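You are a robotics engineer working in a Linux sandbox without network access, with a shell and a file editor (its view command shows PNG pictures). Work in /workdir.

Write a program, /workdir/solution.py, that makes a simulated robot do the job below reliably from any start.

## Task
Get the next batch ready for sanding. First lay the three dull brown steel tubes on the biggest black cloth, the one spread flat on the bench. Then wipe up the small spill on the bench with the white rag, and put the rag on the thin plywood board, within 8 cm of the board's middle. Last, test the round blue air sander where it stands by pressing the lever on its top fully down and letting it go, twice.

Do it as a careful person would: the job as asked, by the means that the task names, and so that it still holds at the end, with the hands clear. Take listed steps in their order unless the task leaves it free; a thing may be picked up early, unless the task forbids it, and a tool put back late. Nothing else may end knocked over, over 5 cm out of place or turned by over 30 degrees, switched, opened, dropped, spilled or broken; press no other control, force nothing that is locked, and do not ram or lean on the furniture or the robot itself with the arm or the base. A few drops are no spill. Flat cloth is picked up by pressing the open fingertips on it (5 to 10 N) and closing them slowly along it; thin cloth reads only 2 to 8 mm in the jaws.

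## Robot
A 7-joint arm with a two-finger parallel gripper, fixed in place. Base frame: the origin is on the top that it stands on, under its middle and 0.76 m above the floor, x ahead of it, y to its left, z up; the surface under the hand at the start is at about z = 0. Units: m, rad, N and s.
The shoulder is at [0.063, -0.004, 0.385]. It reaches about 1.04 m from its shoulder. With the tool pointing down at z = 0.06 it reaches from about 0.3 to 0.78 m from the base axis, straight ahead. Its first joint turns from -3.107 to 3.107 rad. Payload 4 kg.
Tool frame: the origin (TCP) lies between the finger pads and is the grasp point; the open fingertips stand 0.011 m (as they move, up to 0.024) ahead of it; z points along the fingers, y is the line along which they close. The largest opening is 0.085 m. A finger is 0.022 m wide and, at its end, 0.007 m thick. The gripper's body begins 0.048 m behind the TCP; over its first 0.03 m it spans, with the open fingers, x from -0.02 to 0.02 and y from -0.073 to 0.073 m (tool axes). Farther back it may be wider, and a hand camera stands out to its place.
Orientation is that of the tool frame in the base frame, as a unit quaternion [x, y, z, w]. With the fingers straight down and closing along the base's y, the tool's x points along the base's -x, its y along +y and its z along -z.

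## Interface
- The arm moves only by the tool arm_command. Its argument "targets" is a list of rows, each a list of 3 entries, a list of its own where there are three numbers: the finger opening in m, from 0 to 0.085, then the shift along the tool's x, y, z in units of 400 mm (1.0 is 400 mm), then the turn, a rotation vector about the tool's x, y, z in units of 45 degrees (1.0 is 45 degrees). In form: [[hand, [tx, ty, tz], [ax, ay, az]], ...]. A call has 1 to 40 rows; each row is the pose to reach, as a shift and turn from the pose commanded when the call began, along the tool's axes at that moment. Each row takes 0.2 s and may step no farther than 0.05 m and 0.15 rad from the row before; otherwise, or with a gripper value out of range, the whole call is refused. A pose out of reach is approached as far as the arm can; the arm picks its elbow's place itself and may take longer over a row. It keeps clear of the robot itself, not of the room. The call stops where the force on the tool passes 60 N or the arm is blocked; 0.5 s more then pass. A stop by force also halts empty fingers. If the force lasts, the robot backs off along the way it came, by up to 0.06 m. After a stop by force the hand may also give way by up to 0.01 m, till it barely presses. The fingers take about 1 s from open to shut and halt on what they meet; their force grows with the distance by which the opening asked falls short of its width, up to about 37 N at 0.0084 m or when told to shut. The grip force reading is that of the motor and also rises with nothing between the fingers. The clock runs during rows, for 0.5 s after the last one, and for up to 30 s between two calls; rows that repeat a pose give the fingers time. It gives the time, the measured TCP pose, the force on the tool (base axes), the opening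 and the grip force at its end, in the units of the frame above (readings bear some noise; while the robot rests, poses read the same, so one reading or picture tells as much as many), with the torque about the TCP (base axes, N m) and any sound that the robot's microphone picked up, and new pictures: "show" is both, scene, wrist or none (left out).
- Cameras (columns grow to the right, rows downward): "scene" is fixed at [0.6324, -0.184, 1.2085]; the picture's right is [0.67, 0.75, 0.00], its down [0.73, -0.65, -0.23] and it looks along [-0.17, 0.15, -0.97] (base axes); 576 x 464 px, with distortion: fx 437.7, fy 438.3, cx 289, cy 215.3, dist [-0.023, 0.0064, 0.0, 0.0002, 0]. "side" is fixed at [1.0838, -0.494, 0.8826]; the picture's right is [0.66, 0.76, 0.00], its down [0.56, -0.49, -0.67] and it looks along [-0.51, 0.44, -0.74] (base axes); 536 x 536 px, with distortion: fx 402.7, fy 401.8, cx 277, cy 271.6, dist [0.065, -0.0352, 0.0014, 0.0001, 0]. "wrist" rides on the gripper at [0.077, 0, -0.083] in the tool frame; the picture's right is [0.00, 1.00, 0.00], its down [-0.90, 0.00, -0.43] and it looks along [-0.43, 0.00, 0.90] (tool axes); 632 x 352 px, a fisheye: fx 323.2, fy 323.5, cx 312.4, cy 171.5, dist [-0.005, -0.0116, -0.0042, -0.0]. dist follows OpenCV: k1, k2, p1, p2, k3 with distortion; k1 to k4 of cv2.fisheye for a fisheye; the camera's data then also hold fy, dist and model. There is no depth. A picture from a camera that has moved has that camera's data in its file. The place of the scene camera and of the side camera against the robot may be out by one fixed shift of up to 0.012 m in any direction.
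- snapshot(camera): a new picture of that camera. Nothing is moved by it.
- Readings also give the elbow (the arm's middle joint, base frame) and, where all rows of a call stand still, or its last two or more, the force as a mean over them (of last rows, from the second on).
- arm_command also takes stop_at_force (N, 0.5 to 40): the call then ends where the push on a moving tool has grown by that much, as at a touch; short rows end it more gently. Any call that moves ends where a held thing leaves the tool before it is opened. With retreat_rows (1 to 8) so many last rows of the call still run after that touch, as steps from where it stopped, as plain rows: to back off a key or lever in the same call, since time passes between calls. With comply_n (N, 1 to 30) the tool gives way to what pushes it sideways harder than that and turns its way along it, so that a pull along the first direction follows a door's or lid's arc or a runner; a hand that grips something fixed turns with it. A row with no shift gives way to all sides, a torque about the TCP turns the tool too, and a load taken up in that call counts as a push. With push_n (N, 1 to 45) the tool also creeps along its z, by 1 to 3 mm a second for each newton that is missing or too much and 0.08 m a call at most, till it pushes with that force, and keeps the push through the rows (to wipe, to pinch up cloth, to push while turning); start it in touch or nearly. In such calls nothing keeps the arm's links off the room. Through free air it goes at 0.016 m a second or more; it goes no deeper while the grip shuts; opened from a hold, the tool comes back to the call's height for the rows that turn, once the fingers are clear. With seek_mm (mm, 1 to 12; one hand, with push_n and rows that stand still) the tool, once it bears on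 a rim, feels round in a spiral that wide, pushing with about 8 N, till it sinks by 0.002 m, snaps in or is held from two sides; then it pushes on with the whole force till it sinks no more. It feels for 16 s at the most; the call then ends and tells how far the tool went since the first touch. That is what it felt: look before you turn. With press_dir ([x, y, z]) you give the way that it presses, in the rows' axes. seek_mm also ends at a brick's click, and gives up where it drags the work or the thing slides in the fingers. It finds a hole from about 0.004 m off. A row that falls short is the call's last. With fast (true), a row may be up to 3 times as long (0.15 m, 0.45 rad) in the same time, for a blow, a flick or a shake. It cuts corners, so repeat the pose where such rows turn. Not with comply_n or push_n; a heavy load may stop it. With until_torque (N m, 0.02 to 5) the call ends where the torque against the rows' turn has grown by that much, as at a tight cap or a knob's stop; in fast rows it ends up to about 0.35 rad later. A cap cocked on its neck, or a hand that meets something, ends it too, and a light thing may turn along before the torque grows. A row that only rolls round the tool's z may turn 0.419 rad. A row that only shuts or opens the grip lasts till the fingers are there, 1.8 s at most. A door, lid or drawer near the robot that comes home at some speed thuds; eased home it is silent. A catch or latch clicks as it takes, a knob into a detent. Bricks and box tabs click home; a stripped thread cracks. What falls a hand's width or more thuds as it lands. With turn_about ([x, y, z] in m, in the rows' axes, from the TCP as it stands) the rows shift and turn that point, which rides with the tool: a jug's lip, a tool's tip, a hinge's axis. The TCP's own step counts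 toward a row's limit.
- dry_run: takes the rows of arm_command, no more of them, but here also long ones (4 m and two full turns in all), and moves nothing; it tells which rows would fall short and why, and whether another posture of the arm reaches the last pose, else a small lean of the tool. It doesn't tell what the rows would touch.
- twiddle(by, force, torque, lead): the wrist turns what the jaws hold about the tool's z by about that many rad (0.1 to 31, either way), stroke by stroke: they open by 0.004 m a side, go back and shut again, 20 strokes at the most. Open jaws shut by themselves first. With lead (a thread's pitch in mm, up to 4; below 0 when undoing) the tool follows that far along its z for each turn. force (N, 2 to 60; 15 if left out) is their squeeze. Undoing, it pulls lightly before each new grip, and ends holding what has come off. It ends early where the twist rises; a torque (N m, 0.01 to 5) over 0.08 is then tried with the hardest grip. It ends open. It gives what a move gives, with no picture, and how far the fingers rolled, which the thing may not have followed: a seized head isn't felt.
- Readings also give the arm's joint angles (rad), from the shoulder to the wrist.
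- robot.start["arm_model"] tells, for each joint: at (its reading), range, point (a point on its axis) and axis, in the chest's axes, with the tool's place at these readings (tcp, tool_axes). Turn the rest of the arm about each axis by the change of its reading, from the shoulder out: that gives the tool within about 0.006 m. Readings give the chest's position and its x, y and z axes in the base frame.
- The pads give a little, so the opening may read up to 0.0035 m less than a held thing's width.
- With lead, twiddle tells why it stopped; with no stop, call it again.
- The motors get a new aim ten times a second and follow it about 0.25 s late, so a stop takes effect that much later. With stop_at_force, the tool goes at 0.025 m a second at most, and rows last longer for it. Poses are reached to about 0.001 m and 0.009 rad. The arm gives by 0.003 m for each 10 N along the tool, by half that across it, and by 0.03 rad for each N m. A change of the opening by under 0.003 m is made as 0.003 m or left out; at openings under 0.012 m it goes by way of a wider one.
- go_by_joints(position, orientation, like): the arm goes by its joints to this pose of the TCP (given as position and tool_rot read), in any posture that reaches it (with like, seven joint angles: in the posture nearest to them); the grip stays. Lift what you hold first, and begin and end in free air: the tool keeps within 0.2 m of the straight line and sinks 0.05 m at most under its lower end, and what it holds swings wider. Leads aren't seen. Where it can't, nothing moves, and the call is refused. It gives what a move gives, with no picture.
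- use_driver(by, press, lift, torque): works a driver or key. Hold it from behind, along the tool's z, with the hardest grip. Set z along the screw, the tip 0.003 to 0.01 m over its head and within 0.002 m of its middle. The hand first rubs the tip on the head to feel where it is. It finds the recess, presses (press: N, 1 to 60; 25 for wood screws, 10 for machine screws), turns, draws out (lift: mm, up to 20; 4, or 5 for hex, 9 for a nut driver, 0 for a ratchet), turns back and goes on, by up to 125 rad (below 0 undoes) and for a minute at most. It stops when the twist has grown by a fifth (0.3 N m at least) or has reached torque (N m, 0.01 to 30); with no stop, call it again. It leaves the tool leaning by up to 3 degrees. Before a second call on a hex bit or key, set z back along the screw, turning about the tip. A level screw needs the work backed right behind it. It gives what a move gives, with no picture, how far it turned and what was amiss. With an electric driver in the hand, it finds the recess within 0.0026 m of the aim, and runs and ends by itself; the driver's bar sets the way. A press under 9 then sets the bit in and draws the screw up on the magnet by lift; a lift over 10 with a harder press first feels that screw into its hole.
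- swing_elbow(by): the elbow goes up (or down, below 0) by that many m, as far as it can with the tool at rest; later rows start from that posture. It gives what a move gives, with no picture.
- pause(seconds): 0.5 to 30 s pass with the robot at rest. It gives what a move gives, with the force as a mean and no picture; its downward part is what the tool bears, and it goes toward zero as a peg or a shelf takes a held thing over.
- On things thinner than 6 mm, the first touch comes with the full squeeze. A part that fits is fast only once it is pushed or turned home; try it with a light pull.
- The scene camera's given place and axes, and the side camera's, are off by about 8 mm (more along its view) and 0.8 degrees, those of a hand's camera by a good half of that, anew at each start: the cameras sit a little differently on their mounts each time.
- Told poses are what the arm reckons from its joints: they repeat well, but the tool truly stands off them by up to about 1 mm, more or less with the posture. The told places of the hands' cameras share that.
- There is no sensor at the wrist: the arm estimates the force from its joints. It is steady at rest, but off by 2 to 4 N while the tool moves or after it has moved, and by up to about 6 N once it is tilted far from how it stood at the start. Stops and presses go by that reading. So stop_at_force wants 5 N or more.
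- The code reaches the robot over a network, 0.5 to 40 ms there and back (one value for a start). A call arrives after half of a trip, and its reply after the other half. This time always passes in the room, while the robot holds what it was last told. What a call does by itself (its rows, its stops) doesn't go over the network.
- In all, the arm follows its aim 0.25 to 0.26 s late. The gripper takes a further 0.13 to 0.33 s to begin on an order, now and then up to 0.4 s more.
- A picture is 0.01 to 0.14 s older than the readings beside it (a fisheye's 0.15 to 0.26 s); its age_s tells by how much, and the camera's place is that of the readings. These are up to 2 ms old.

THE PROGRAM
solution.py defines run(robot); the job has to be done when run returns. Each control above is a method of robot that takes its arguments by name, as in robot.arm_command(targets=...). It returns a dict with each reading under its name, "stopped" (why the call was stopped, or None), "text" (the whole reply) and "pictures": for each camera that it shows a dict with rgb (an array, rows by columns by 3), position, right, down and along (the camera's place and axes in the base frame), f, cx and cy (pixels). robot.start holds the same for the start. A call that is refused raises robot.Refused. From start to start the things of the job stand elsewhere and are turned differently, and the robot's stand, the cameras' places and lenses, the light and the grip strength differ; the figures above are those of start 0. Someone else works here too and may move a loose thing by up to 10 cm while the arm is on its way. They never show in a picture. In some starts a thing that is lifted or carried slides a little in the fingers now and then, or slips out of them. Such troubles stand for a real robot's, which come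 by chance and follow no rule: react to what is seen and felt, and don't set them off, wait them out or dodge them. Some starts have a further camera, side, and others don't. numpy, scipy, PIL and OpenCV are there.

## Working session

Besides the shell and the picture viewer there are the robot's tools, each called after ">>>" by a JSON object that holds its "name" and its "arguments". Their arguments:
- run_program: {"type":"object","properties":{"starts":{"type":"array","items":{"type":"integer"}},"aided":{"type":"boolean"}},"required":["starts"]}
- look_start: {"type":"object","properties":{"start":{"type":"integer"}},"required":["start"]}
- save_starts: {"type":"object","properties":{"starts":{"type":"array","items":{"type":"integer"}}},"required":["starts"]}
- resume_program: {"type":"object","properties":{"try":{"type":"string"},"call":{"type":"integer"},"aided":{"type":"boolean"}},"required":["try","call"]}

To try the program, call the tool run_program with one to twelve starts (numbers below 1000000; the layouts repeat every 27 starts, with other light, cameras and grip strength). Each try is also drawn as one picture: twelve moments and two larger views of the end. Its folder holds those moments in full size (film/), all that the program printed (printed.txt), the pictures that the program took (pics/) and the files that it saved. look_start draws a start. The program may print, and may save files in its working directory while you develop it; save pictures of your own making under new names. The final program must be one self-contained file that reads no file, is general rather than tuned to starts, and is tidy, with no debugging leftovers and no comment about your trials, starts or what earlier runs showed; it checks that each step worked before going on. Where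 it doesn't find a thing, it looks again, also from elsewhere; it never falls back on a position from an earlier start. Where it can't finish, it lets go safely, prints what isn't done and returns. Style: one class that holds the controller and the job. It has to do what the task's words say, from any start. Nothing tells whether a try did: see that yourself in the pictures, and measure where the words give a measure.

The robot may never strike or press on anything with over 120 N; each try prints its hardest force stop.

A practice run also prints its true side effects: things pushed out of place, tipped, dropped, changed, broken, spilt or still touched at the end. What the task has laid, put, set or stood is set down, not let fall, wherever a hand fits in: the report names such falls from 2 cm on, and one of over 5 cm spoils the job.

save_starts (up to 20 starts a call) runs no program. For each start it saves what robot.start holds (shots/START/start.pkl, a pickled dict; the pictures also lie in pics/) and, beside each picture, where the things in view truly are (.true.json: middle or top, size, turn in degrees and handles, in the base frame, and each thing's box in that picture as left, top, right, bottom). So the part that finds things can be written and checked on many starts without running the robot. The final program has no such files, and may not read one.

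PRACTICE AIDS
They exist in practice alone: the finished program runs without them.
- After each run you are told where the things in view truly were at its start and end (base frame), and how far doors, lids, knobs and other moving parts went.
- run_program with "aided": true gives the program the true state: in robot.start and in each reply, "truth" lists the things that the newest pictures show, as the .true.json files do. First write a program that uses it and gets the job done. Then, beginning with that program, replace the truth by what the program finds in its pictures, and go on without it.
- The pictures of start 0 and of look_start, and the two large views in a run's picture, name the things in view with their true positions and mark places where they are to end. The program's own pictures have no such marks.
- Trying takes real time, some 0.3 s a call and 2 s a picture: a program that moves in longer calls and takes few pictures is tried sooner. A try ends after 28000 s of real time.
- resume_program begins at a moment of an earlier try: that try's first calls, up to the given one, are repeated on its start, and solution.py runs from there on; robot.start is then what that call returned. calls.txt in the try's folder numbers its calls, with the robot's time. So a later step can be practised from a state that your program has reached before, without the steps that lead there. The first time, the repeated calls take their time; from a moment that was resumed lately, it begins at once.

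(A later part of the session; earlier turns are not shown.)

```bash
cd /workdir && cat dev/parts/f_rag.py dev/parts/g_sander.py dev/debug.py dev/build.sh dev/log.sh dev/ed.py
```

```text
    # ------------------------------------------------------------------ the rag

    def holds_rag(self):
        return self.rag_shape is not None and self.reading["width"] > 0.0006

    def plan_pinch(self, rag):
        """Where and with what yaw to pinch the rag: near its middle, and if possible not over the black cloth."""
        centres = self.grid[::2, ::2][rag["mask"][::2, ::2]]
        index, roll = self.combinations(np.arange(len(centres)), np.radians(np.arange(-90, 91, 15)))
        place = centres[index]
        yaw = self.angle_of(place - SHOULDER[:2]) + roll
        reach = RAG_OPENING / 2 + FINGER_THICKNESS
        fingers = place[:, None] + self.turned(np.stack(self.combinations([-0.011, 0.011], [-reach, 0, reach]), axis=-1), yaw)
        inside = self.lookup(self.distance_to(~rag["mask"]), fingers).min(axis=1)
        cloth, board = self.hull(self.cloth), self.mask_of("board")
        off_cloth = self.lookup(self.distance_to(cloth) - self.distance_to(~cloth), fingers).min(axis=1)
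        off_edge = self.lookup(self.distance_to(board) + self.distance_to(~board), fingers).min(axis=1)
        lengthwise = np.linalg.eigh(np.cov(centres.T))[1][:, 1]
        cost = (np.linalg.norm(place - rag["centre"], axis=1) + 0.004 * np.abs(roll)
                + 0.02 * np.abs(self.heading(yaw) @ lengthwise) + 20 * np.maximum(0.014 - inside, 0)
                + np.interp(off_cloth, [-0.03, 0.0, CLOTH_MARGIN], [0.35, 0.25, 0.0])
                + 3 * np.maximum(0.02 - off_edge, 0)
                + np.interp(self.radius_of(place), [0.2, 0.26, 0.3, 0.69, 0.8], [1.0, 0.02, 0.0, 0.0, 0.05]))
        for tube in self.tubes:
            cost += 10 * np.maximum(0.025 - self.distance_to_tube(fingers, tube).min(axis=1), 0)
        for miss in self.missed_grasps:
            cost += 0.04 * (np.linalg.norm(place - miss, axis=1) < 0.02)
        cost += 0.1 * np.abs(roll) * ((self.radius_of(place) > 0.69) | (self.radius_of(place) < 0.26))
        return place[cost.argmin()], yaw[cost.argmin()]

    def pinch_pose(self, place, height, yaw):
        upright = self.at_height(place, height + self.tip_ahead(0.0)), self.yaw(yaw) * DOWN
        return upright if 0.26 <= self.radius_of(place) < 0.6 else self.tips_at(place, height, yaw)

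    def pinch(self, rag, place, yaw):
        """Presses the open fingertips on the rag and shuts them slowly; False if it has been moved meanwhile."""
        pos, rot = self.pinch_pose(place, 0.0, yaw)
        self.travel(pos + 0.07 * UP, rot, RAG_OPENING)
        if not self.still_there(rag, self.hand_view()):
            return False
        self.glide(pos + 0.025 * UP)
        self.touch(pos - 0.012 * UP)
        openings = [*np.linspace(RAG_OPENING, 0.015, 6)[1:], 0.0, 0.0, 0.0, 0.0]
        self.send([(self.pos, self.rot)] * len(openings), openings, push_n=PINCH_FORCE)
        self.rag_shape = self.turned(self.grid[::4, ::4][rag["mask"][::4, ::4]] - place, -yaw)
        return True

    def pick_rag(self):
        """Lifts the rag by its middle. A pinch there would take the black cloth along if that lies
        underneath, so in that case the rag is first drawn off it by its edge."""
        draws = 0
        for _ in range(7):
            rag = self.inspect("rag", 0.48)
            if rag is None:
                return False
            place, yaw = self.plan_pinch(rag)
            if not self.pinch(rag, place, yaw):
                continue
            lead = place - rag["centre"]
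            over_cloth = self.lookup(self.distance_to(self.hull(self.cloth)), rag["centre"]) < CLOTH_MARGIN
            if self.holds_rag() and over_cloth and np.linalg.norm(lead) > 0.035 and draws < 3:
                draws += 1
                self.glide(self.pos + 0.02 * UP, step=0.01)
                self.glide(self.pos + self.at_height(1.15 * lead, -0.012), step=0.015)
                self.release_rag()
                continue
            self.glide(self.pos + 0.05 * UP, step=0.015)
            if self.holds_rag():
                self.travel(*self.tips_at(place, RAG_LIFT, yaw))
            if self.holds_rag():
                return True
            self.missed_grasps.append(place)
            self.release_rag()
        return False

    def still_there(self, rag, view):
        """Whether a view shows the rag where it was seen before."""
        shown = self.from_above(view)[3] & self.grown(rag["mask"], 0.06) & ~self.mask_of("board")
        bright = np.logical_or(*self.colours(view))
        gone = shown & ~bright & ~self.grown(~rag["mask"], 0.022)
        new = shown & self.colours(view)[0] & ~self.grown(rag["mask"], 0.025)
        return self.without_specks(gone | new, 0.008).sum() * CELL ** 2 < 0.002

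    def release_rag(self):
        """Opens the fingers, and notes that the rag is now to be looked for under the hand."""
        self.set_opening(RAG_OPENING)
        centre = self.pos[:2] + self.turned(self.rag_shape, self.hand_yaw()).mean(axis=0)
        self.things["rag"] = dict(self.things["rag"], centre=centre, mask=np.zeros(MAP_SHAPE, bool))
        self.rag_shape = None

    def rag_yaw(self, place, shape, layer):
        """The yaw at which the rag, spread round this place, covers the least of a map layer."""
        azimuth = self.angle_of(place - SHOULDER[:2])
        roll = np.linspace(-1.9, 1.9, 39)
        cover = self.lookup(layer, place + self.turned(shape, azimuth + roll)).mean(axis=1)
        return azimuth + roll[np.argmin(cover + 0.04 * np.abs(roll - self.to_polar(self.pos, self.rot)[5]))]

    def look_past_rag(self, place):
        """Holds the rag aside, so that the hand camera sees this place."""
        view = self.hand_view()
        ring = self.at_height(np.concatenate([place + r * self.heading(np.arange(12) * np.pi / 6) for r in (0.04, 0.09)]), 0.0)
        best, yaw = (np.inf, self.pos, self.rot), self.hand_yaw()
        for distance, angle in zip(*self.combinations([0.1, 0.15, 0.2, 0.25], np.arange(16) * np.pi / 8)):
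            spot = place + distance * self.heading(angle)
            pos, rot = self.tips_at(spot, RAG_LIFT + 0.03, yaw)
            if 0.27 < self.radius_of(spot) < 0.72 and self.allows(pos, rot):
                pixels = self.project(view, self.pos + (self.rot * rot.inv()).apply(ring - pos))
                hidden = 1 - cv2.remap(view["free"], pixels[None], None, cv2.INTER_NEAREST).mean()
                best = min(best, (hidden + distance + 0.3 * np.linalg.norm(pos - self.pos), pos, rot), key=lambda b: b[0])
        self.travel(*best[1:])
        return self.hand_view()

    def rub(self, place):
        """Wipes to and fro over a place, then across, then round in a closing spiral."""
        hard = self.clutter | self.mask_of("board") | (np.linalg.norm(self.grid - FOOT, axis=-1) < FOOT_RADIUS)
        yaw = self.rag_yaw(place, self.rag_shape, 2.0 * self.grown(hard, 0.05) + 0.6 * self.grown(self.hull(self.cloth), 0.03))
        lanes = np.array([[1, 0], [-1, 0], [-1, 0.5], [1, 0.5], [1, -0.5], [-1, -0.5]])
        turns = np.linspace(0, 1, 36)
        spiral = self.heading(4.3 + 4.5 * np.pi * turns) * (1.05 - 0.8 * turns)[:, None]
        strokes = self.turned(WIPE_RADIUS * np.concatenate([lanes, lanes[:, ::-1], spiral]), self.angle_of(place - SHOULDER[:2]))
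        room = self.distance_to(hard)
        for _ in range(6):
            strokes[self.lookup(room, place + strokes) < 0.035] *= 0.8
        pos, rot = self.tips_at(place, 0.0, yaw)
        start = pos + self.at_height(strokes[0], 0.0)
        if not (self.travel(start + RAG_LIFT * UP, rot) and self.glide(start + 0.018 * UP)):
            return False
        self.touch(start - 0.004 * UP)
        corners = self.pos + self.at_height(strokes - strokes[0], 0.0)
        rows = [(point, rot) for a, b in zip(corners, corners[1:])
                for point in np.linspace(a, b, int(np.ceil(np.linalg.norm(b - a) / 0.018)) + 1)[1:]]
        rubbed = self.holds_rag() and self.send(rows, push_n=WIPE_FORCE, press_dir=rot.inv().apply(-UP).tolist())
        if rubbed:
            self.wiped.append(place)
        if self.holds_rag():
            self.glide(self.pos + RAG_LIFT * UP)
        return rubbed

    def wipe_spill(self):
        """Wipes with the rag till the hand camera sees no more of the spill."""
        if self.wet_place is None:
            spill = self.inspect("spill", 0.36)
            if spill is None:
                return False
            self.wet_place = spill["centre"]
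            self.inspect("board", 0.45)
        for _ in range(6):
            if not self.holds_rag() and not self.pick_rag():
                return False
            rubbed = self.rub(self.wet_place)
            view = self.look_past_rag(self.things["spill"]["centre"]) if self.holds_rag() else None
            if not self.holds_rag():
                self.release_rag()
            elif rubbed and self.looks_dry(view):
                return True
        return False

    def looks_dry(self, view):
        """Whether a view shows the spill gone; if not, notes where to wipe next.
        A spot that has outlasted three wipes is a mark in the bench."""
        wet = self.find_smears(view, self.things["spill"]["centre"])
        wipes = (np.linalg.norm(wet[:, None] - np.reshape(self.wiped, (-1, 2)), axis=-1) < WIPE_RADIUS).sum(axis=1)
        wet = wet[wipes < 3]
        if len(wet) * SMEAR_CELL ** 2 < DRY_AREA:
            return True
        self.wet_place = wet[np.linalg.norm(wet - wet.mean(axis=0), axis=1).argmin()]
        return False

    def check_work(self):
        """Looks over the bench and the cloth with the hand free, and makes good what is amiss."""
        for _ in range(3):
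            self.travel(*self.viewpoint(self.things["spill"]["centre"], 0.4), WIDE_OPEN)
            if self.looks_dry(self.hand_view()):
                self.look_for_tubes(self.grid[self.cloth].mean(axis=0))
                return self.lay_tubes()
            if not (self.wipe_spill() and self.put_rag_on_board()):
                break
        return False

    def put_rag_on_board(self):
        """Sets the rag down with its middle over the board's, and measures where it came to lie."""
        if "board" not in self.things:
            return False
        distance = np.inf
        for _ in range(4):
            if not self.holds_rag() and not self.pick_rag():
                return False
            self.refit_board([self.look_past_rag(self.things["board"]["centre"])])
            self.lower_rag_onto_board()
            self.release_rag()
            rag = self.inspect("rag", 0.5)
            if rag is None:
                return False
            self.refit_board(self.all_views())
            distance = np.linalg.norm(rag["centre"] - self.things["board"]["centre"])
            if distance < RAG_TOLERANCE:
                break
        return distance < 0.08

    def lower_rag_onto_board(self):
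        middle = self.rag_shape.mean(axis=0)
        for _ in range(3):
            board = self.things["board"]
            yaw = self.rag_yaw(board["centre"], self.rag_shape - middle, ~board["mask"] + 3.0 * self.grown(self.clutter, 0.03))
            place = board["centre"] - self.turned(middle[None], yaw)[0]
            if not (self.holds_rag() and self.travel(*self.tips_at(place, RAG_LIFT, yaw))):
                break
            self.refit_board(self.all_views())
            if np.linalg.norm(self.things["board"]["centre"] - board["centre"]) < 0.025:
                break
        pos, rot = self.tips_at(place, BOARD_TOP, yaw)
        if self.holds_rag():
            self.send(self.route([self.to_polar(self.pos, self.rot), self.to_polar(pos + 0.018 * UP, rot)], 0.025))
        if self.holds_rag():
            self.touch(self.at_height(self.pos, pos[2] - 0.004))

    # ------------------------------------------------------------------ the sander

    def hover_over_lever(self):
        """Brings the shut fingertips over the lever's pad; the pose in which they just touch it, or None."""
        sander = self.inspect("sander", 0.38)
        if sander is None:
            return None
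        place = self.find_lever_pad(self.hand_view(), sander["centre"])
        place = sander["centre"] if place is None else place
        for _ in range(3):
            pos, rot = self.tips_at(place, LEVER_PAD_HEIGHT, self.angle_of(place - SHOULDER[:2]))
            self.travel(pos - 0.05 * rot.apply(UP), rot, 0.0)
            pad = self.find_lever_pad(self.hand_view(), place)
            if pad is None:
                return None
            if np.linalg.norm(pad - place) < 0.012:
                return self.at_height(pos[:2] + pad - place, LEVER_PAD_HEIGHT + self.tip_drop(rot.as_matrix(), 0.0))
            place = pad
        return None

    def press_lever(self, top):
        """Presses the lever till it yields no more and lets it go; True if it went all the way."""
        self.glide(top + 0.008 * UP, step=0.02, rest=1)
        idle = self.reading["wrist_force"][2]
        self.glide(top - (LEVER_TRAVEL - 0.003) * UP, step=0.003, stop_at_force=15.0)
        clicked, bottomed = "click" in self.reading["text"], False
        for _ in range(14):
            height = self.reading["position"][2]
            moving = self.glide(self.pos - 0.003 * UP, step=0.0016)
            clicked |= "click" in self.reading["text"]
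            depth, force = top[2] - self.reading["position"][2], self.reading["wrist_force"][2] - idle
            stalled = height - self.reading["position"][2] < 0.0007 and force > 10
            bottomed = (stalled or force > LEVER_FORCE_LIMIT) and (clicked or abs(depth - LEVER_TRAVEL) < 0.004)
            if bottomed or not moving or force > LEVER_FORCE_LIMIT or depth > LEVER_TRAVEL + 0.008:
                break
        self.glide(top + 0.022 * UP, step=0.007, rest=2)
        return bottomed

    def test_sander(self):
        presses = 0
        for _ in range(5):
            top = self.hover_over_lever()
            while top is not None and presses < 2 and self.press_lever(top):
                presses += 1
            if presses == 2:
                return True
        return False

    # ------------------------------------------------------------------ the job

    def withdraw(self):
        """Sets down whatever the hand still holds and lifts the hand clear."""
        if self.opening == 0 and self.reading["width"] > 0.0006:
            self.touch(self.at_height(self.pos, 0.02))
            self.set_opening(0.04)
        self.rag_shape = None
        polar = self.to_polar(self.pos, self.rot)
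        self.travel(*self.from_polar([polar[0], np.clip(polar[1], 0.38, 0.6), 0.32, 0.0, 0.0, polar[5]]))

    def run(self):
        steps = [("laying the three dull tubes on the black cloth", self.lay_tubes),
                 ("wiping up the spill", self.wipe_spill),
                 ("putting the rag on the plywood board", self.put_rag_on_board),
                 ("making sure that the bench is dry and the tubes are in place", self.check_work),
                 ("pressing the sander's lever twice", self.test_sander)]
        try:
            self.map_bench()
            while steps and steps[0][1]():
                steps.pop(0)
        except self.robot.Refused as refusal:
            print(f"The robot refused a move: {refusal}")
        self.withdraw()
        print("Not done: " + "; ".join(name for name, _ in steps) if steps else "The job is done.")


def run(robot):
    BenchJob(robot).run()


# ---- development logging
import pickle, time, sys
np.set_printoptions(suppress=True, precision=4, linewidth=200)
class Spy:
    def __init__(s, robot): s.r=robot; s.start=robot.start; s.Refused=robot.Refused; s.n=0; s.last=robot.start; s.meta=[]
    def __getattr__(s, name):
        def call(**kw):
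            r=getattr(s.r,name)(**kw); s.n+=1
            f=sys._getframe(1); st=[]
            while f and len(st)<3:
                if f.f_code.co_name not in('send','picture','w','<listcomp>'): st.append(f.f_code.co_name)
                f=f.f_back
            if name=='snapshot':
                p=r['pictures'][kw['camera']]
                with open(f"v{s.n:03d}_{kw['camera']}.pkl",'wb') as fh:
                    pickle.dump(dict(pic={k:v for k,v in p.items() if k!='rgb'},jpg=cv2.imencode('.png',p['rgb'])[1].tobytes(),reading={k:v for k,v in s.last.items() if k not in('pictures','arm_model')},by=st,rag=s.job.rag_shape),fh)
                if kw['camera']=='wrist': print(f"#{s.n} look {'<'.join(st)}")
            else:
                s.last=r
                ex=[l[:150] for l in r['text'].split('\n') if l.split(':')[0] not in ('clock','position','tool_rot','wrist_force','moment','width','grip_force','joint angles','elbow','chest position','chest axes','mean force') and not l.startswith('joints allow')]
                ex=['touch' if 'changed by as much' in l else l for l in ex]
                print(f"#{s.n} {'<'.join(st[:2])} t={r['clock']} p={r['position']} F={r['wrist_force']} w={r['width']} q={np.round(r['joint angles'],1).tolist()} {ex or ''}")
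            return r
        return call
def brief(x):
    if isinstance(x,dict): return {k:brief(v) for k,v in x.items() if k in('centre','angle','score','shape','firm','whole','area')}
    if isinstance(x,(list,tuple)): return [brief(v) for v in x] if len(x)<8 else f'list{len(x)}'
    if isinstance(x,np.ndarray): return x.round(4).tolist() if x.size<8 else f'arr{x.shape}'
    if isinstance(x,(float,np.floating)): return round(float(x),4)
    return bool(x) if isinstance(x,np.bool_) else x
def watch(name,after=None):
    f=getattr(BenchJob,name)
    def w(self,*a,**k):
        r=f(self,*a,**k); print('   >',name,a[0] if a and isinstance(a[0],str) else '',brief(after(self) if after else r))
        if name=='map_bench':
            pickle.dump({k:getattr(self,k) for k in('camera_shift','cloth','clutter','things','tubes')},open('map.pkl','wb'))
        return r
    setattr(BenchJob,name,w)
for n in('find','plan_grasp','sight_along_tube','grip_tube','plan_pinch','still_there','find_smears','find_lever_pad','press_lever','lay_tubes','wipe_spill','put_rag_on_board','rag_yaw'): watch(n)
watch('update_tubes',lambda s:[[*t['centre'],round(np.degrees(t['angle'])%180,1),round(t['score'],1)] for t in s.tubes]); watch('refit_board',lambda s:s.things['board']['centre']); watch('map_bench',lambda s:list(s.camera_shift.values()))
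def run(robot):
    spy=Spy(robot); spy.job=BenchJob(spy); spy.job.run()
cd /workdir; cat dev/parts/*.py > dev/main.py
if [ "$1" = clean ]; then cp dev/main.py solution.py; else cat dev/main.py dev/debug.py $1 > solution.py; fi; python3 -m py_compile solution.py; wc -l solution.py; date
python3 dev/lint.py
# usage: log.sh run from to
awk -v a=${2:-0} -v b=${3:-9999} '/^#/{n=substr($1,2)+0} n>=a&&n<=b' /workdir/runs/$1/printed.txt | sed -e 's/ q=\[[^]]*\]//' -e 's/, /,/g' -e "s/'//g" -e 's/hand_view<//' | cut -c1-${4:-190}
import re,glob
def _files(): return sorted(glob.glob('/workdir/dev/parts/*.py'))
def _span(s,name):
    m=re.search(r'(    @staticmethod\n)?    def %s\('%name,s)
    if not m: return None
    e=re.search(r'\n(    @|    def |    # -----|\ndef )',s[m.end():])
    return m.start(),(m.end()+e.start()+1 if e else len(s))
def put(name,text):
    for f in _files():
        s=open(f).read(); sp=_span(s,name)
        if sp: open(f,'w').write(s[:sp[0]]+(text.strip('\n')+'\n\n' if text.strip() else '')+s[sp[1]:]); return
    raise KeyError(name)
def rep(a,b):
    hits=[f for f in _files() if a in open(f).read()]
    assert len(hits)==1 and open(hits[0]).read().count(a)==1,(a,hits)
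    s=open(hits[0]).read(); open(hits[0],'w').write(s.replace(a,b))
```

>>> {"name": "run_program", "arguments": {"starts": [5,2,9,11]}}

```text
start 5: the program ran to its end; ended at 221 s after 141 calls; force stops 0; side effects: none; picture: runs/010_start5/film.png
truly, at the start (base frame, m): dull steel tube middle [0.881, 0.163, 0.006], turned -150.0 degrees; black work cloth middle [0.504, 0.367, 0.001], its own corners [[0.151, 0.59, 0.001], [0.205, 0.164, 0.001], [0.833, 0.24, 0.001], [0.825, 0.598, 0.001]], 100% lying open; dull steel tube middle [0.63, 0.03, 0.006], turned 0.0 degrees; dull steel tube middle [0.687, -0.02, 0.006], turned 0.0 degrees; white rag middle [0.378, 0.165, 0.011], its own corners [[0.221, 0.166, 0.002], [0.3, 0.107, 0.001], [0.552, 0.084, 0.001], [0.435, 0.269, 0.001]], 90% lying open; plywood offcut middle [0.65, -0.2, 0.005], turned 0.0 degrees; sander lever middle [0.28, -0.221, 0.107], turned to -11.0 degrees (shut -11.0, open 1.0); sanded steel tube middle [0.329, 0.537, 0.018], turned -13.0 degrees; sanded steel tube middle [0.334, 0.529, 0.007], turned -13.0 degrees; sanded steel tube middle [0.34, 0.548, 0.018], turned -13.0 degrees; sanded steel tube middle [0.34, 0.541, 0.007], turned -13.0 degrees; sanded steel tube middle [0.338, 0.562, 0.018], turned -13.0 degrees; sanded steel tube middle [0.348, 0.553, 0.007], turned -13.0 degrees
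truly, at the end (base frame, m): dull steel tube middle [0.577, 0.428, 0.007], turned 180.0 degrees; black work cloth middle [0.504, 0.367, 0.001], its own corners [[0.151, 0.59, 0.001], [0.206, 0.164, 0.001], [0.833, 0.24, 0.001], [0.824, 0.598, 0.001]], 100% lying open; dull steel tube middle [0.58, 0.38, 0.007], turned 0.0 degrees; dull steel tube middle [0.578, 0.332, 0.007], turned 0.0 degrees; white rag middle [0.67, -0.229, 0.025], its own corners [[0.723, -0.193, 0.01], [0.641, -0.248, 0.01], [0.568, -0.223, 0.011], [0.75, -0.23, 0.022]], 35% lying open; plywood offcut middle [0.65, -0.2, 0.005], turned 0.0 degrees; sander lever middle [0.281, -0.223, 0.107], turned to -11.0 degrees (shut -11.0, open 1.0); air sander middle [0.281, -0.235, 0.058], turned -91.0 degrees; sander pad middle [0.281, -0.212, 0.008], turned to 1.2 degrees (shut 0.0, open 360.0); used P240 sanding disc middle [0.281, -0.212, 0.0], turned -90.0 degrees; sanding block middle [0.45, -0.19, 0.015], turned -10.0 degrees; blow gun trigger middle [0.37, -0.416, 0.011], turned to -0.0 degrees (shut 0.0, open 15.0); blow gun middle [0.4, -0.396, 0.011], turned -90.0 degrees; black air hose middle [0.528, -0.484, 0.011]; pressure knob middle [0.636, -0.573, 0.218], turned to 210.0 degrees (shut 0.0, open 270.0); red air valve middle [0.606, -0.62, 0.309], turned to 0.0 degrees (shut 90.0, open 0.0)
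truly, parts that move: sander lever turns from -11 (shut) to 1 (open) degrees: -11 at the start, -11 to 1 on the way, -11 at the end; red air valve turns from 90 (shut) to 0 (open) degrees: 0 at the start, 0 to 0 on the way, 0 at the end; pressure knob turns from 0 (shut) to 270 (open) degrees: 210 at the start, 210 to 210 on the way, 210 at the end; sander pad turns from 0 (shut) to 360 (open) degrees: -0 at the start, -0 to 6.4 on the way, 1.2 at the end; blow gun trigger turns from 0 (shut) to 15 (open) degrees: -0 at the start, -0 to -0 on the way, -0 at the end
0.4] w=0.0851 q=[-0.4, 0.2, 0.3, 2.1, -0.1, 0.8, 0.1] 
#123 look hand_view<inspect<hover_over_lever
   > find sander {'centre': [0.3103, -0.2047], 'whole': 1.0, 'area': 0.0027, 'score': 1.7291}
#124 look hand_view<hover_over_lever<test_sander
   > find_lever_pad  [0.2786, -0.2078]
#125 travel<hover_over_lever t=201.0 p=[0.2899, -0.2188, 0.1855] F=[-0.6, 1.9, -1.0] w=0.0 q=[-0.5, 0.5, 0.3, 2.0, -0.2, 0.8, 0.2] 
#126 look hand_view<hover_over_lever<test_sander
   > find_lever_pad  [0.28, -0.208]
#127 glide<press_lever t=202.2 p=[0.2836, -0.2116, 0.1475] F=[-1.3, 1.1, 0.1] w=0.0 q=[-0.5, 0.6, 0.3, 2.1, -0.3, 0.7, 0.3] 
#128 glide<press_lever t=204.2 p=[0.2838, -0.2112, 0.1302] F=[-1.4, 2.4, 7.2] w=0.0 q=[-0.6, 0.6, 0.3, 2.1, -0.3, 0.6, 0.3] 
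#129 glide<press_lever t=205.1 p=[0.2837, -0.2115, 0.1275] F=[-1.4, 3.5, 8.0] w=0.0 q=[-0.6, 0.7, 0.3, 2.1, -0.3, 0.6, 0.3] ['heard: click']
#130 glide<press_lever t=206.1 p=[0.2837, -0.2116, 0.1254] F=[-1.9, 2.4, 9.1] w=0.0 q=[-0.6, 0.7, 0.3, 2.1, -0.3, 0.6, 0.3] 
#131 glide<press_lever t=207.0 p=[0.284, -0.2117, 0.1239] F=[-2.6, 2.6, 12.6] w=0.0 q=[-0.6, 0.7, 0.3, 2.1, -0.3, 0.6, 0.3] ['heard: thud']
#132 glide<press_lever t=207.9 p=[0.2842, -0.2118, 0.1238] F=[-3.7, 3.2, 20.3] w=0.0 q=[-0.6, 0.7, 0.3, 2.1, -0.3, 0.6, 0.3] 
#133 glide<press_lever t=210.3 p=[0.2834, -0.2118, 0.1615] F=[-0.4, 1.5, -1.5] w=0.0 q=[-0.5, 0.6, 0.3, 2.1, -0.2, 0.7, 0.3] 
   > press_lever  True
#134 glide<press_lever t=211.2 p=[0.2836, -0.2118, 0.1469] F=[-2.8, 2.8, 0.6] w=0.0 q=[-0.5, 0.6, 0.3, 2.1, -0.3, 0.7, 0.3] 
#135 glide<press_lever t=213.1 p=[0.2833, -0.211, 0.1303] F=[-2.0, 2.3, 6.6] w=0.0 q=[-0.6, 0.6, 0.3, 2.1, -0.3, 0.6, 0.3] 
#136 glide<press_lever t=214.1 p=[0.2839, -0.211, 0.1281] F=[-3.0, 3.2, 8.0] w=0.0 q=[-0.6, 0.7, 0.3, 2.1, -0.3, 0.6, 0.3] ['heard: click']
#137 glide<press_lever t=215.0 p=[0.2837, -0.2114, 0.1254] F=[-1.7, 4.5, 8.7] w=0.0 q=[-0.6, 0.7, 0.3, 2.1, -0.3, 0.6, 0.3] 
#138 glide<press_lever t=215.9 p=[0.2837, -0.2114, 0.1237] F=[-2.7, 2.8, 13.3] w=0.0 q=[-0.6, 0.7, 0.3, 2.1, -0.3, 0.6, 0.3] ['heard: thud']
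#139 glide<press_lever t=216.9 p=[0.2839, -0.2115, 0.1235] F=[-3.7, 3.3, 20.8] w=0.0 q=[-0.6, 0.7, 0.3, 2.1, -0.3, 0.6, 0.3] 
#140 glide<press_lever t=219.2 p=[0.2838, -0.2111, 0.161] F=[-0.5, 1.1, -0.9] w=0.0 q=[-0.5, 0.6, 0.3, 2.1, -0.2, 0.7, 0.2] 
   > press_lever  True
#141 travel<withdraw t=220.8 p=[0.3358, -0.2609, 0.3212] F=[-1.7, 2.4, -0.7] w=0.0 q=[-0.4, 0.3, 0.4, 1.9, -0.1, 1.0, 0.1] 
The job is done.

start 2: the program ran to its end; ended at 364 s after 261 calls; force stops 0; side effects: none; picture: runs/010_start2/film.png
truly, at the start (base frame, m): dull steel tube middle [0.186, 0.319, 0.006], turned -12.0 degrees; black work cloth middle [0.267, -0.363, 0.001], its own corners [[0.36, -0.77, 0.001], [0.623, -0.431, 0.001], [0.125, -0.04, 0.001], [-0.123, -0.299, 0.001]], 100% lying open; dull steel tube middle [0.404, 0.002, 0.006], turned -47.0 degrees; dull steel tube middle [0.412, 0.04, 0.006], turned 135.0 degrees; white rag middle [0.5, -0.309, 0.011], its own corners [[0.61, -0.421, 0.002], [0.596, -0.323, 0.001], [0.435, -0.129, 0.001], [0.386, -0.342, 0.001]], 90% lying open; plywood offcut middle [0.482, 0.154, 0.005], turned -142.0 degrees; sander lever middle [0.842, -0.105, 0.107], turned to -11.0 degrees (shut -11.0, open 1.0); tube stand middle [0.569, 0.371, 0.038], turned 45.0 degrees; sanding block middle [0.7, -0.007, 0.015], turned 125.0 degrees; pressure knob middle [0.84, 0.395, 0.218], turned to 210.0 degrees (shut 0.0, open 270.0)
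truly, at the end (base frame, m): dull steel tube middle [0.252, -0.309, 0.007], turned -50.0 degrees; black work cloth middle [0.267, -0.363, 0.001], its own corners [[0.36, -0.77, 0.001], [0.623, -0.431, 0.001], [0.125, -0.04, 0.001], [-0.122, -0.299, 0.001]], 100% lying open; dull steel tube middle [0.166, -0.343, 0.007], turned -50.0 degrees; dull steel tube middle [0.214, -0.332, 0.007], turned 130.0 degrees; white rag middle [0.481, 0.147, 0.024], its own corners [[0.458, 0.109, 0.009], [0.516, 0.157, 0.012], [0.468, 0.172, 0.01], [0.418, 0.193, 0.022]], 33% lying open; plywood offcut middle [0.482, 0.154, 0.005], turned -142.0 degrees; sander lever middle [0.848, -0.106, 0.107], turned to -11.0 degrees (shut -11.0, open 1.0); sanding block middle [0.701, -0.007, 0.015], turned 126.0 degrees; air sander middle [0.857, -0.098, 0.058], turned 43.0 degrees; sander pad middle [0.839, -0.114, 0.008], turned to 2.8 degrees (shut 0.0, open 360.0); used P240 sanding disc middle [0.839, -0.114, 0.0], turned 45.0 degrees; blow gun trigger middle [0.917, 0.096, 0.011], turned to -0.0 degrees (shut 0.0, open 15.0); blow gun middle [0.881, 0.103, 0.011], turned 45.0 degrees
truly, parts that move: sander lever turns from -11 (shut) to 1 (open) degrees: -11 at the start, -11 to 1 on the way, -11 at the end; pressure knob turns from 0 (shut) to 270 (open) degrees: 210 at the start, 210 to 210 on the way, 210 at the end; sander pad turns from 0 (shut) to 360 (open) degrees: -0 at the start, -4.2 to 5.8 on the way, 2.8 at the end; blow gun trigger turns from 0 (shut) to 15 (open) degrees: -0 at the start, -0 to -0 on the way, -0 at the end
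4 p=[0.8314, -0.1122, 0.1322] F=[-0.9, 2.7, 12.0] w=0.0 q=[-0.2, 1.2, -0.2, 0.7, 0.2, 1.0, -0.1] 
#244 glide<press_lever t=343.3 p=[0.8314, -0.1124, 0.1299] F=[-1.0, 1.9, 12.9] w=0.0 q=[-0.2, 1.2, -0.2, 0.7, 0.2, 1.0, -0.1] 
#245 glide<press_lever t=344.2 p=[0.8316, -0.1128, 0.1282] F=[-2.1, 1.8, 15.0] w=0.0 q=[-0.2, 1.2, -0.2, 0.7, 0.2, 1.0, -0.1] ['heard: click']
#246 glide<press_lever t=345.1 p=[0.8317, -0.1127, 0.1262] F=[-1.6, 2.9, 16.0] w=0.0 q=[-0.2, 1.2, -0.2, 0.7, 0.2, 0.9, -0.1] 
#247 glide<press_lever t=346.0 p=[0.8322, -0.113, 0.1243] F=[-1.9, 2.0, 16.0] w=0.0 q=[-0.2, 1.2, -0.2, 0.7, 0.2, 0.9, -0.1] ['heard: thud']
#248 glide<press_lever t=346.9 p=[0.8324, -0.1131, 0.1235] F=[-3.2, 1.5, 18.1] w=0.0 q=[-0.2, 1.2, -0.2, 0.7, 0.2, 0.9, -0.1] 
#249 glide<press_lever t=347.8 p=[0.8329, -0.1131, 0.1235] F=[-5.4, 1.9, 21.7] w=0.0 q=[-0.2, 1.2, -0.2, 0.7, 0.2, 0.9, -0.1] 
#250 glide<press_lever t=350.5 p=[0.829, -0.1126, 0.1595] F=[1.7, -0.5, -0.5] w=0.0 q=[-0.2, 1.2, -0.3, 0.7, 0.3, 1.0, -0.1] 
   > press_lever  True
#251 glide<press_lever t=351.4 p=[0.8296, -0.1128, 0.1459] F=[1.7, 0.9, 0.2] w=0.0 q=[-0.2, 1.2, -0.3, 0.7, 0.3, 1.0, -0.1] 
#252 glide<press_lever t=353.3 p=[0.8311, -0.1135, 0.1359] F=[-0.1, 0.8, 8.6] w=0.0 q=[-0.2, 1.2, -0.3, 0.7, 0.3, 1.0, -0.1] 
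#253 glide<press_lever t=354.2 p=[0.8311, -0.1139, 0.1339] F=[-2.3, 1.0, 10.4] w=0.0 q=[-0.2, 1.2, -0.3, 0.7, 0.3, 1.0, -0.1] 
#254 glide<press_lever t=355.1 p=[0.8314, -0.1132, 0.1322] F=[-2.0, 2.4, 12.8] w=0.0 q=[-0.2, 1.2, -0.3, 0.7, 0.3, 1.0, -0.1] 
#255 glide<press_lever t=356.0 p=[0.8316, -0.1127, 0.1294] F=[-2.2, 1.6, 13.3] w=0.0 q=[-0.2, 1.2, -0.2, 0.7, 0.3, 1.0, -0.1] 
#256 glide<press_lever t=356.9 p=[0.8319, -0.1132, 0.1279] F=[-2.9, 1.9, 14.1] w=0.0 q=[-0.2, 1.2, -0.2, 0.7, 0.3, 1.0, -0.1] ['heard: click']
#257 glide<press_lever t=357.8 p=[0.8322, -0.1133, 0.1259] F=[-2.2, 1.9, 14.7] w=0.0 q=[-0.2, 1.2, -0.2, 0.7, 0.3, 1.0, -0.1] 
#258 glide<press_lever t=358.7 p=[0.8322, -0.1133, 0.1243] F=[-2.4, 1.9, 15.3] w=0.0 q=[-0.2, 1.2, -0.2, 0.7, 0.3, 0.9, -0.1] ['heard: thud']
#259 glide<press_lever t=359.6 p=[0.8323, -0.1133, 0.1236] F=[-3.5, 2.5, 17.4] w=0.0 q=[-0.2, 1.2, -0.2, 0.7, 0.3, 0.9, -0.1] 
#260 glide<press_lever t=362.1 p=[0.8291, -0.1129, 0.1593] F=[0.2, 0.3, -1.6] w=0.0 q=[-0.2, 1.2, -0.2, 0.7, 0.3, 1.0, -0.1] 
   > press_lever  True
#261 travel<withdraw t=364.1 p=[0.6547, -0.0876, 0.3193] F=[0.6, 0.4, -2.3] w=0.0 q=[-0.3, 0.8, -0.3, 1.0, 0.2, 1.4, -0.1] 
The job is done.

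start 9: the program ran to its end; ended at 240 s after 142 calls; force stops 0; side effects: none; picture: runs/010_start9/film.png
truly, at the start (base frame, m): dull steel tube middle [0.948, 0.198, 0.006], turned -77.0 degrees; black work cloth middle [0.404, 0.318, 0.001], its own corners [[0.051, 0.54, 0.001], [0.105, 0.115, 0.001], [0.733, 0.19, 0.001], [0.725, 0.548, 0.001]], 100% lying open; dull steel tube middle [0.53, -0.02, 0.006], turned 0.0 degrees; dull steel tube middle [0.587, -0.07, 0.006], turned 0.0 degrees; white rag middle [0.278, 0.115, 0.011], its own corners [[0.121, 0.116, 0.002], [0.2, 0.057, 0.001], [0.452, 0.034, 0.001], [0.335, 0.219, 0.001]], 90% lying open; plywood offcut middle [0.55, -0.25, 0.005], turned 0.0 degrees; sander lever middle [0.18, -0.271, 0.107], turned to -11.0 degrees (shut -11.0, open 1.0); sanding block middle [0.35, -0.24, 0.015], turned -10.0 degrees
truly, at the end (base frame, m): dull steel tube middle [0.493, 0.378, 0.007], turned -10.0 degrees; black work cloth middle [0.404, 0.317, 0.001], its own corners [[0.051, 0.54, 0.001], [0.105, 0.114, 0.001], [0.733, 0.19, 0.001], [0.724, 0.548, 0.001]], 100% lying open; dull steel tube middle [0.48, 0.332, 0.007], turned -10.0 degrees; dull steel tube middle [0.456, 0.295, 0.007], turned -10.0 degrees; white rag middle [0.579, -0.239, 0.019], its own corners [[0.678, -0.222, 0.012], [0.589, -0.179, 0.01], [0.435, -0.327, 0.006], [0.64, -0.286, 0.008]], 64% lying open; plywood offcut middle [0.55, -0.25, 0.005], turned 0.0 degrees; sander lever middle [0.181, -0.274, 0.107], turned to -11.0 degrees (shut -11.0, open 1.0); air sander middle [0.181, -0.286, 0.058], turned -91.0 degrees; sander pad middle [0.181, -0.263, 0.008], turned to 0.9 degrees (shut 0.0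, open 360.0); used P240 sanding disc middle [0.181, -0.263, 0.0], turned -90.0 degrees; blow gun trigger middle [0.27, -0.466, 0.011], turned to -0.0 degrees (shut 0.0, open 15.0); sanding block middle [0.351, -0.253, 0.015], turned -12.0 degrees; blow gun middle [0.3, -0.446, 0.011], turned -90.0 degrees; black air hose middle [0.428, -0.534, 0.011]; red air valve middle [0.506, -0.67, 0.309], turned to 0.0 degrees (shut 90.0, open 0.0); pressure knob middle [0.536, -0.623, 0.218], turned to 210.0 degrees (shut 0.0, open 270.0)
truly, parts that move: sander lever turns from -11 (shut) to 1 (open) degrees: -11 at the start, -11 to 1 on the way, -11 at the end; red air valve turns from 90 (shut) to 0 (open) degrees: 0 at the start, 0 to 0 on the way, 0 at the end; pressure knob turns from 0 (shut) to 270 (open) degrees: 210 at the start, 210 to 210 on the way, 210 at the end; sander pad turns from 0 (shut) to 360 (open) degrees: -0 at the start, -0.1 to 2.1 on the way, 0.9 at the end; blow gun trigger turns from 0 (shut) to 15 (open) degrees: -0 at the start, -0 to -0 on the way, -0 at the end
r_pad  [0.182, -0.2565]
#124 travel<hover_over_lever t=218.1 p=[0.1894, -0.2733, 0.1847] F=[0.0, 0.0, 1.3] w=0.0 q=[-0.9, 0.5, 0.3, 2.1, -0.2, 0.8, 0.2] 
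#125 look hand_view<hover_over_lever<test_sander
   > find_lever_pad  [0.18, -0.2612]
#126 glide<press_lever t=219.3 p=[0.1831, -0.2668, 0.1467] F=[-0.5, 0.3, 0.0] w=0.0 q=[-0.9, 0.6, 0.3, 2.1, -0.2, 0.7, 0.2] 
#127 glide<press_lever t=221.2 p=[0.1832, -0.2669, 0.1328] F=[-1.7, 2.6, 14.2] w=0.0 q=[-1.0, 0.6, 0.2, 2.1, -0.2, 0.6, 0.3] 
#128 glide<press_lever t=222.1 p=[0.1833, -0.2668, 0.1307] F=[-1.2, 3.6, 15.7] w=0.0 q=[-1.0, 0.6, 0.2, 2.1, -0.2, 0.6, 0.3] 
#129 glide<press_lever t=223.0 p=[0.183, -0.2669, 0.1283] F=[-1.1, 4.0, 18.5] w=0.0 q=[-1.0, 0.7, 0.2, 2.1, -0.2, 0.6, 0.3] ['heard: click']
#130 glide<press_lever t=223.9 p=[0.1829, -0.2666, 0.1261] F=[-1.7, 3.4, 20.0] w=0.0 q=[-1.0, 0.7, 0.2, 2.1, -0.2, 0.6, 0.3] 
#131 glide<press_lever t=224.8 p=[0.1831, -0.267, 0.1243] F=[-3.1, 3.1, 21.5] w=0.0 q=[-1.0, 0.7, 0.2, 2.1, -0.2, 0.6, 0.3] ['heard: thud']
#132 glide<press_lever t=225.7 p=[0.1832, -0.2672, 0.1239] F=[-3.7, 3.7, 30.4] w=0.0 q=[-1.0, 0.7, 0.2, 2.1, -0.2, 0.6, 0.3] 
#133 glide<press_lever t=228.0 p=[0.1826, -0.2679, 0.161] F=[-0.6, 0.4, -2.2] w=0.0 q=[-0.9, 0.6, 0.3, 2.1, -0.2, 0.7, 0.2] 
   > press_lever  True
#134 glide<press_lever t=228.9 p=[0.1823, -0.2673, 0.1475] F=[-0.8, -0.6, -0.2] w=0.0 q=[-0.9, 0.6, 0.3, 2.1, -0.2, 0.7, 0.2] 
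#135 glide<press_lever t=230.8 p=[0.1828, -0.2672, 0.1333] F=[-2.1, 2.4, 12.9] w=0.0 q=[-1.0, 0.6, 0.2, 2.1, -0.2, 0.6, 0.3] 
#136 glide<press_lever t=231.7 p=[0.1829, -0.267, 0.1309] F=[-3.0, 2.2, 14.3] w=0.0 q=[-1.0, 0.6, 0.2, 2.1, -0.2, 0.6, 0.3] 
#137 glide<press_lever t=232.6 p=[0.183, -0.2667, 0.1289] F=[-3.0, 2.6, 15.5] w=0.0 q=[-1.0, 0.6, 0.2, 2.1, -0.2, 0.6, 0.3] 
#138 glide<press_lever t=233.6 p=[0.1831, -0.267, 0.1265] F=[-3.2, 2.5, 18.7] w=0.0 q=[-1.0, 0.7, 0.2, 2.1, -0.2, 0.6, 0.3] ['heard: click']
#139 glide<press_lever t=234.4 p=[0.1832, -0.2671, 0.1242] F=[-2.8, 2.7, 20.2] w=0.0 q=[-1.0, 0.7, 0.2, 2.1, -0.2, 0.6, 0.3] ['heard: thud']
#140 glide<press_lever t=235.4 p=[0.1832, -0.2672, 0.1239] F=[-3.3, 3.2, 26.8] w=0.0 q=[-1.0, 0.7, 0.2, 2.1, -0.2, 0.6, 0.3] 
#141 glide<press_lever t=237.7 p=[0.1827, -0.2675, 0.1613] F=[-1.0, 0.2, -0.4] w=0.0 q=[-0.9, 0.6, 0.3, 2.1, -0.2, 0.7, 0.2] 
   > press_lever  True
#142 travel<withdraw t=240.1 p=[0.2186, -0.3454, 0.3192] F=[-0.5, -0.5, -1.5] w=0.0 q=[-0.9, 0.3, 0.3, 1.9, -0.1, 1.0, 0.1] 
The job is done.

start 11: the program ran to its end; ended at 221 s after 128 calls; force stops 0; side effects: none; picture: runs/010_start11/film.png
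truly, at the start (base frame, m): dull steel tube middle [0.883, 0.162, 0.006], turned -127.0 degrees; black work cloth middle [0.404, 0.318, 0.001], its own corners [[0.051, 0.54, 0.001], [0.105, 0.115, 0.001], [0.733, 0.19, 0.001], [0.725, 0.548, 0.001]], 100% lying open; dull steel tube middle [0.479, 0.004, 0.006], turned -3.0 degrees; dull steel tube middle [0.587, -0.07, 0.006], turned 0.0 degrees; white rag middle [0.278, 0.115, 0.011], its own corners [[0.121, 0.116, 0.002], [0.2, 0.057, 0.001], [0.452, 0.034, 0.001], [0.335, 0.219, 0.001]], 90% lying open; plywood offcut middle [0.55, -0.25, 0.005], turned 0.0 degrees; sander lever middle [0.18, -0.271, 0.107], turned to -11.0 degrees (shut -11.0, open 1.0); sanding block middle [0.35, -0.24, 0.015], turned -10.0 degrees; tube stand middle [0.71, -0.415, 0.038], turned -90.0 degrees
truly, at the end (base frame, m): dull steel tube middle [0.513, 0.283, 0.007], turned -180.0 degrees; black work cloth middle [0.404, 0.318, 0.001], its own corners [[0.051, 0.54, 0.001], [0.106, 0.114, 0.001], [0.733, 0.19, 0.001], [0.725, 0.548, 0.001]], 100% lying open; dull steel tube middle [0.481, 0.38, 0.007], turned 0.0 degrees; dull steel tube middle [0.493, 0.332, 0.007], turned 0.0 degrees; white rag middle [0.562, -0.239, 0.018], its own corners [[0.61, -0.099, 0.012], [0.529, -0.156, 0.012], [0.424, -0.345, 0.009], [0.64, -0.325, 0.012]], 78% lying open; plywood offcut middle [0.55, -0.25, 0.005], turned 0.0 degrees; sander lever middle [0.18, -0.273, 0.107], turned to -11.0 degrees (shut -11.0, open 1.0); air sander middle [0.18, -0.286, 0.058], turned -92.0 degrees; sander pad middle [0.181, -0.262, 0.008], turned to 2.8 degrees (shut 0.0, open 360.0); used P240 sanding disc middle [0.181, -0.262, 0.0], turned -90.0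 degrees; blow gun trigger middle [0.27, -0.466, 0.011], turned to -0.0 degrees (shut 0.0, open 15.0); blow gun middle [0.3, -0.446, 0.011], turned -90.0 degrees; sanding block middle [0.35, -0.241, 0.015], turned -11.0 degrees; black air hose middle [0.428, -0.534, 0.011]; pressure knob middle [0.536, -0.623, 0.218], turned to 210.0 degrees (shut 0.0, open 270.0); red air valve middle [0.506, -0.67, 0.309], turned to 0.0 degrees (shut 90.0, open 0.0)
truly, parts that move: sander lever turns from -11 (shut) to 1 (open) degrees: -11 at the start, -11 to 1 on the way, -11 at the end; red air valve turns from 90 (shut) to 0 (open) degrees: 0 at the start, 0 to 0 on the way, 0 at the end; pressure knob turns from 0 (shut) to 270 (open) degrees: 210 at the start, 210 to 210 on the way, 210 at the end; sander pad turns from 0 (shut) to 360 (open) degrees: -0 at the start, -0 to 4.7 on the way, 2.8 at the end; blow gun trigger turns from 0 (shut) to 15 (open) degrees: -0 at the start, -0 to -0 on the way, -0 at the end
85 q=[-0.6, 0.2, 0.6, 2.1, -0.2, 0.8, 0.2] 
#110 look hand_view<inspect<hover_over_lever
   > find sander {'centre': [0.2112, -0.2702], 'whole': 1.0, 'area': 0.0032, 'score': 1.5804}
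#111 look hand_view<hover_over_lever<test_sander
   > find_lever_pad  [0.1827, -0.2562]
#112 travel<hover_over_lever t=201.4 p=[0.1896, -0.2725, 0.1833] F=[-1.8, -0.2, 2.0] w=0.0 q=[-0.8, 0.6, 0.5, 2.1, -0.3, 0.8, 0.3] 
#113 look hand_view<hover_over_lever<test_sander
   > find_lever_pad  [0.1815, -0.258]
#114 glide<press_lever t=202.6 p=[0.1826, -0.2635, 0.1459] F=[-2.0, 1.3, 3.6] w=0.0 q=[-0.8, 0.6, 0.5, 2.1, -0.4, 0.7, 0.4] 
#115 glide<press_lever t=204.5 p=[0.1828, -0.2627, 0.1298] F=[-2.3, 1.1, 12.8] w=0.0 q=[-0.8, 0.7, 0.4, 2.1, -0.4, 0.7, 0.4] 
#116 glide<press_lever t=205.5 p=[0.1827, -0.2626, 0.1275] F=[-1.2, 1.7, 12.9] w=0.0 q=[-0.8, 0.7, 0.4, 2.1, -0.4, 0.7, 0.4] ['heard: click']
#117 glide<press_lever t=206.4 p=[0.1829, -0.2627, 0.1254] F=[-1.3, 1.8, 13.9] w=0.0 q=[-0.8, 0.7, 0.4, 2.1, -0.4, 0.7, 0.4] 
#118 glide<press_lever t=207.3 p=[0.183, -0.2626, 0.1238] F=[-1.2, 1.9, 18.3] w=0.0 q=[-0.8, 0.7, 0.4, 2.1, -0.4, 0.7, 0.4] ['heard: thud']
#119 glide<press_lever t=208.3 p=[0.1831, -0.2628, 0.1237] F=[-2.0, 3.0, 27.4] w=0.0 q=[-0.8, 0.7, 0.4, 2.1, -0.4, 0.6, 0.4] 
#120 glide<press_lever t=210.6 p=[0.1828, -0.2626, 0.16] F=[-2.6, -0.4, 1.6] w=0.0 q=[-0.8, 0.6, 0.5, 2.1, -0.4, 0.8, 0.4] 
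   > press_lever  True
#121 glide<press_lever t=211.5 p=[0.1826, -0.2632, 0.1462] F=[-1.4, -0.5, 1.8] w=0.0 q=[-0.8, 0.6, 0.5, 2.1, -0.4, 0.7, 0.4] 
#122 glide<press_lever t=213.5 p=[0.1834, -0.2626, 0.1306] F=[-0.8, -1.1, 10.5] w=0.0 q=[-0.8, 0.7, 0.4, 2.1, -0.4, 0.7, 0.4] 
#123 glide<press_lever t=214.4 p=[0.1832, -0.2629, 0.1278] F=[-1.2, 1.4, 12.2] w=0.0 q=[-0.8, 0.7, 0.4, 2.1, -0.4, 0.7, 0.4] ['heard: click']
#124 glide<press_lever t=215.3 p=[0.1833, -0.2629, 0.1256] F=[-1.4, 0.6, 14.0] w=0.0 q=[-0.8, 0.7, 0.4, 2.1, -0.4, 0.7, 0.4] 
#125 glide<press_lever t=216.3 p=[0.1833, -0.2628, 0.124] F=[-1.3, 0.6, 19.5] w=0.0 q=[-0.8, 0.7, 0.4, 2.1, -0.4, 0.7, 0.4] ['heard: thud']
#126 glide<press_lever t=217.2 p=[0.1833, -0.2629, 0.1239] F=[-0.2, 1.1, 25.2] w=0.0 q=[-0.8, 0.7, 0.4, 2.1, -0.4, 0.6, 0.4] 
#127 glide<press_lever t=219.5 p=[0.1828, -0.2632, 0.1602] F=[-1.8, -1.4, 0.1] w=0.0 q=[-0.8, 0.6, 0.5, 2.1, -0.3, 0.8, 0.4] 
   > press_lever  True
#128 travel<withdraw t=221.3 p=[0.2207, -0.3441, 0.3197] F=[-0.5, -0.6, -0.4] w=0.0 q=[-0.7, 0.3, 0.6, 1.9, -0.2, 1.0, 0.2] 
The job is done.
```

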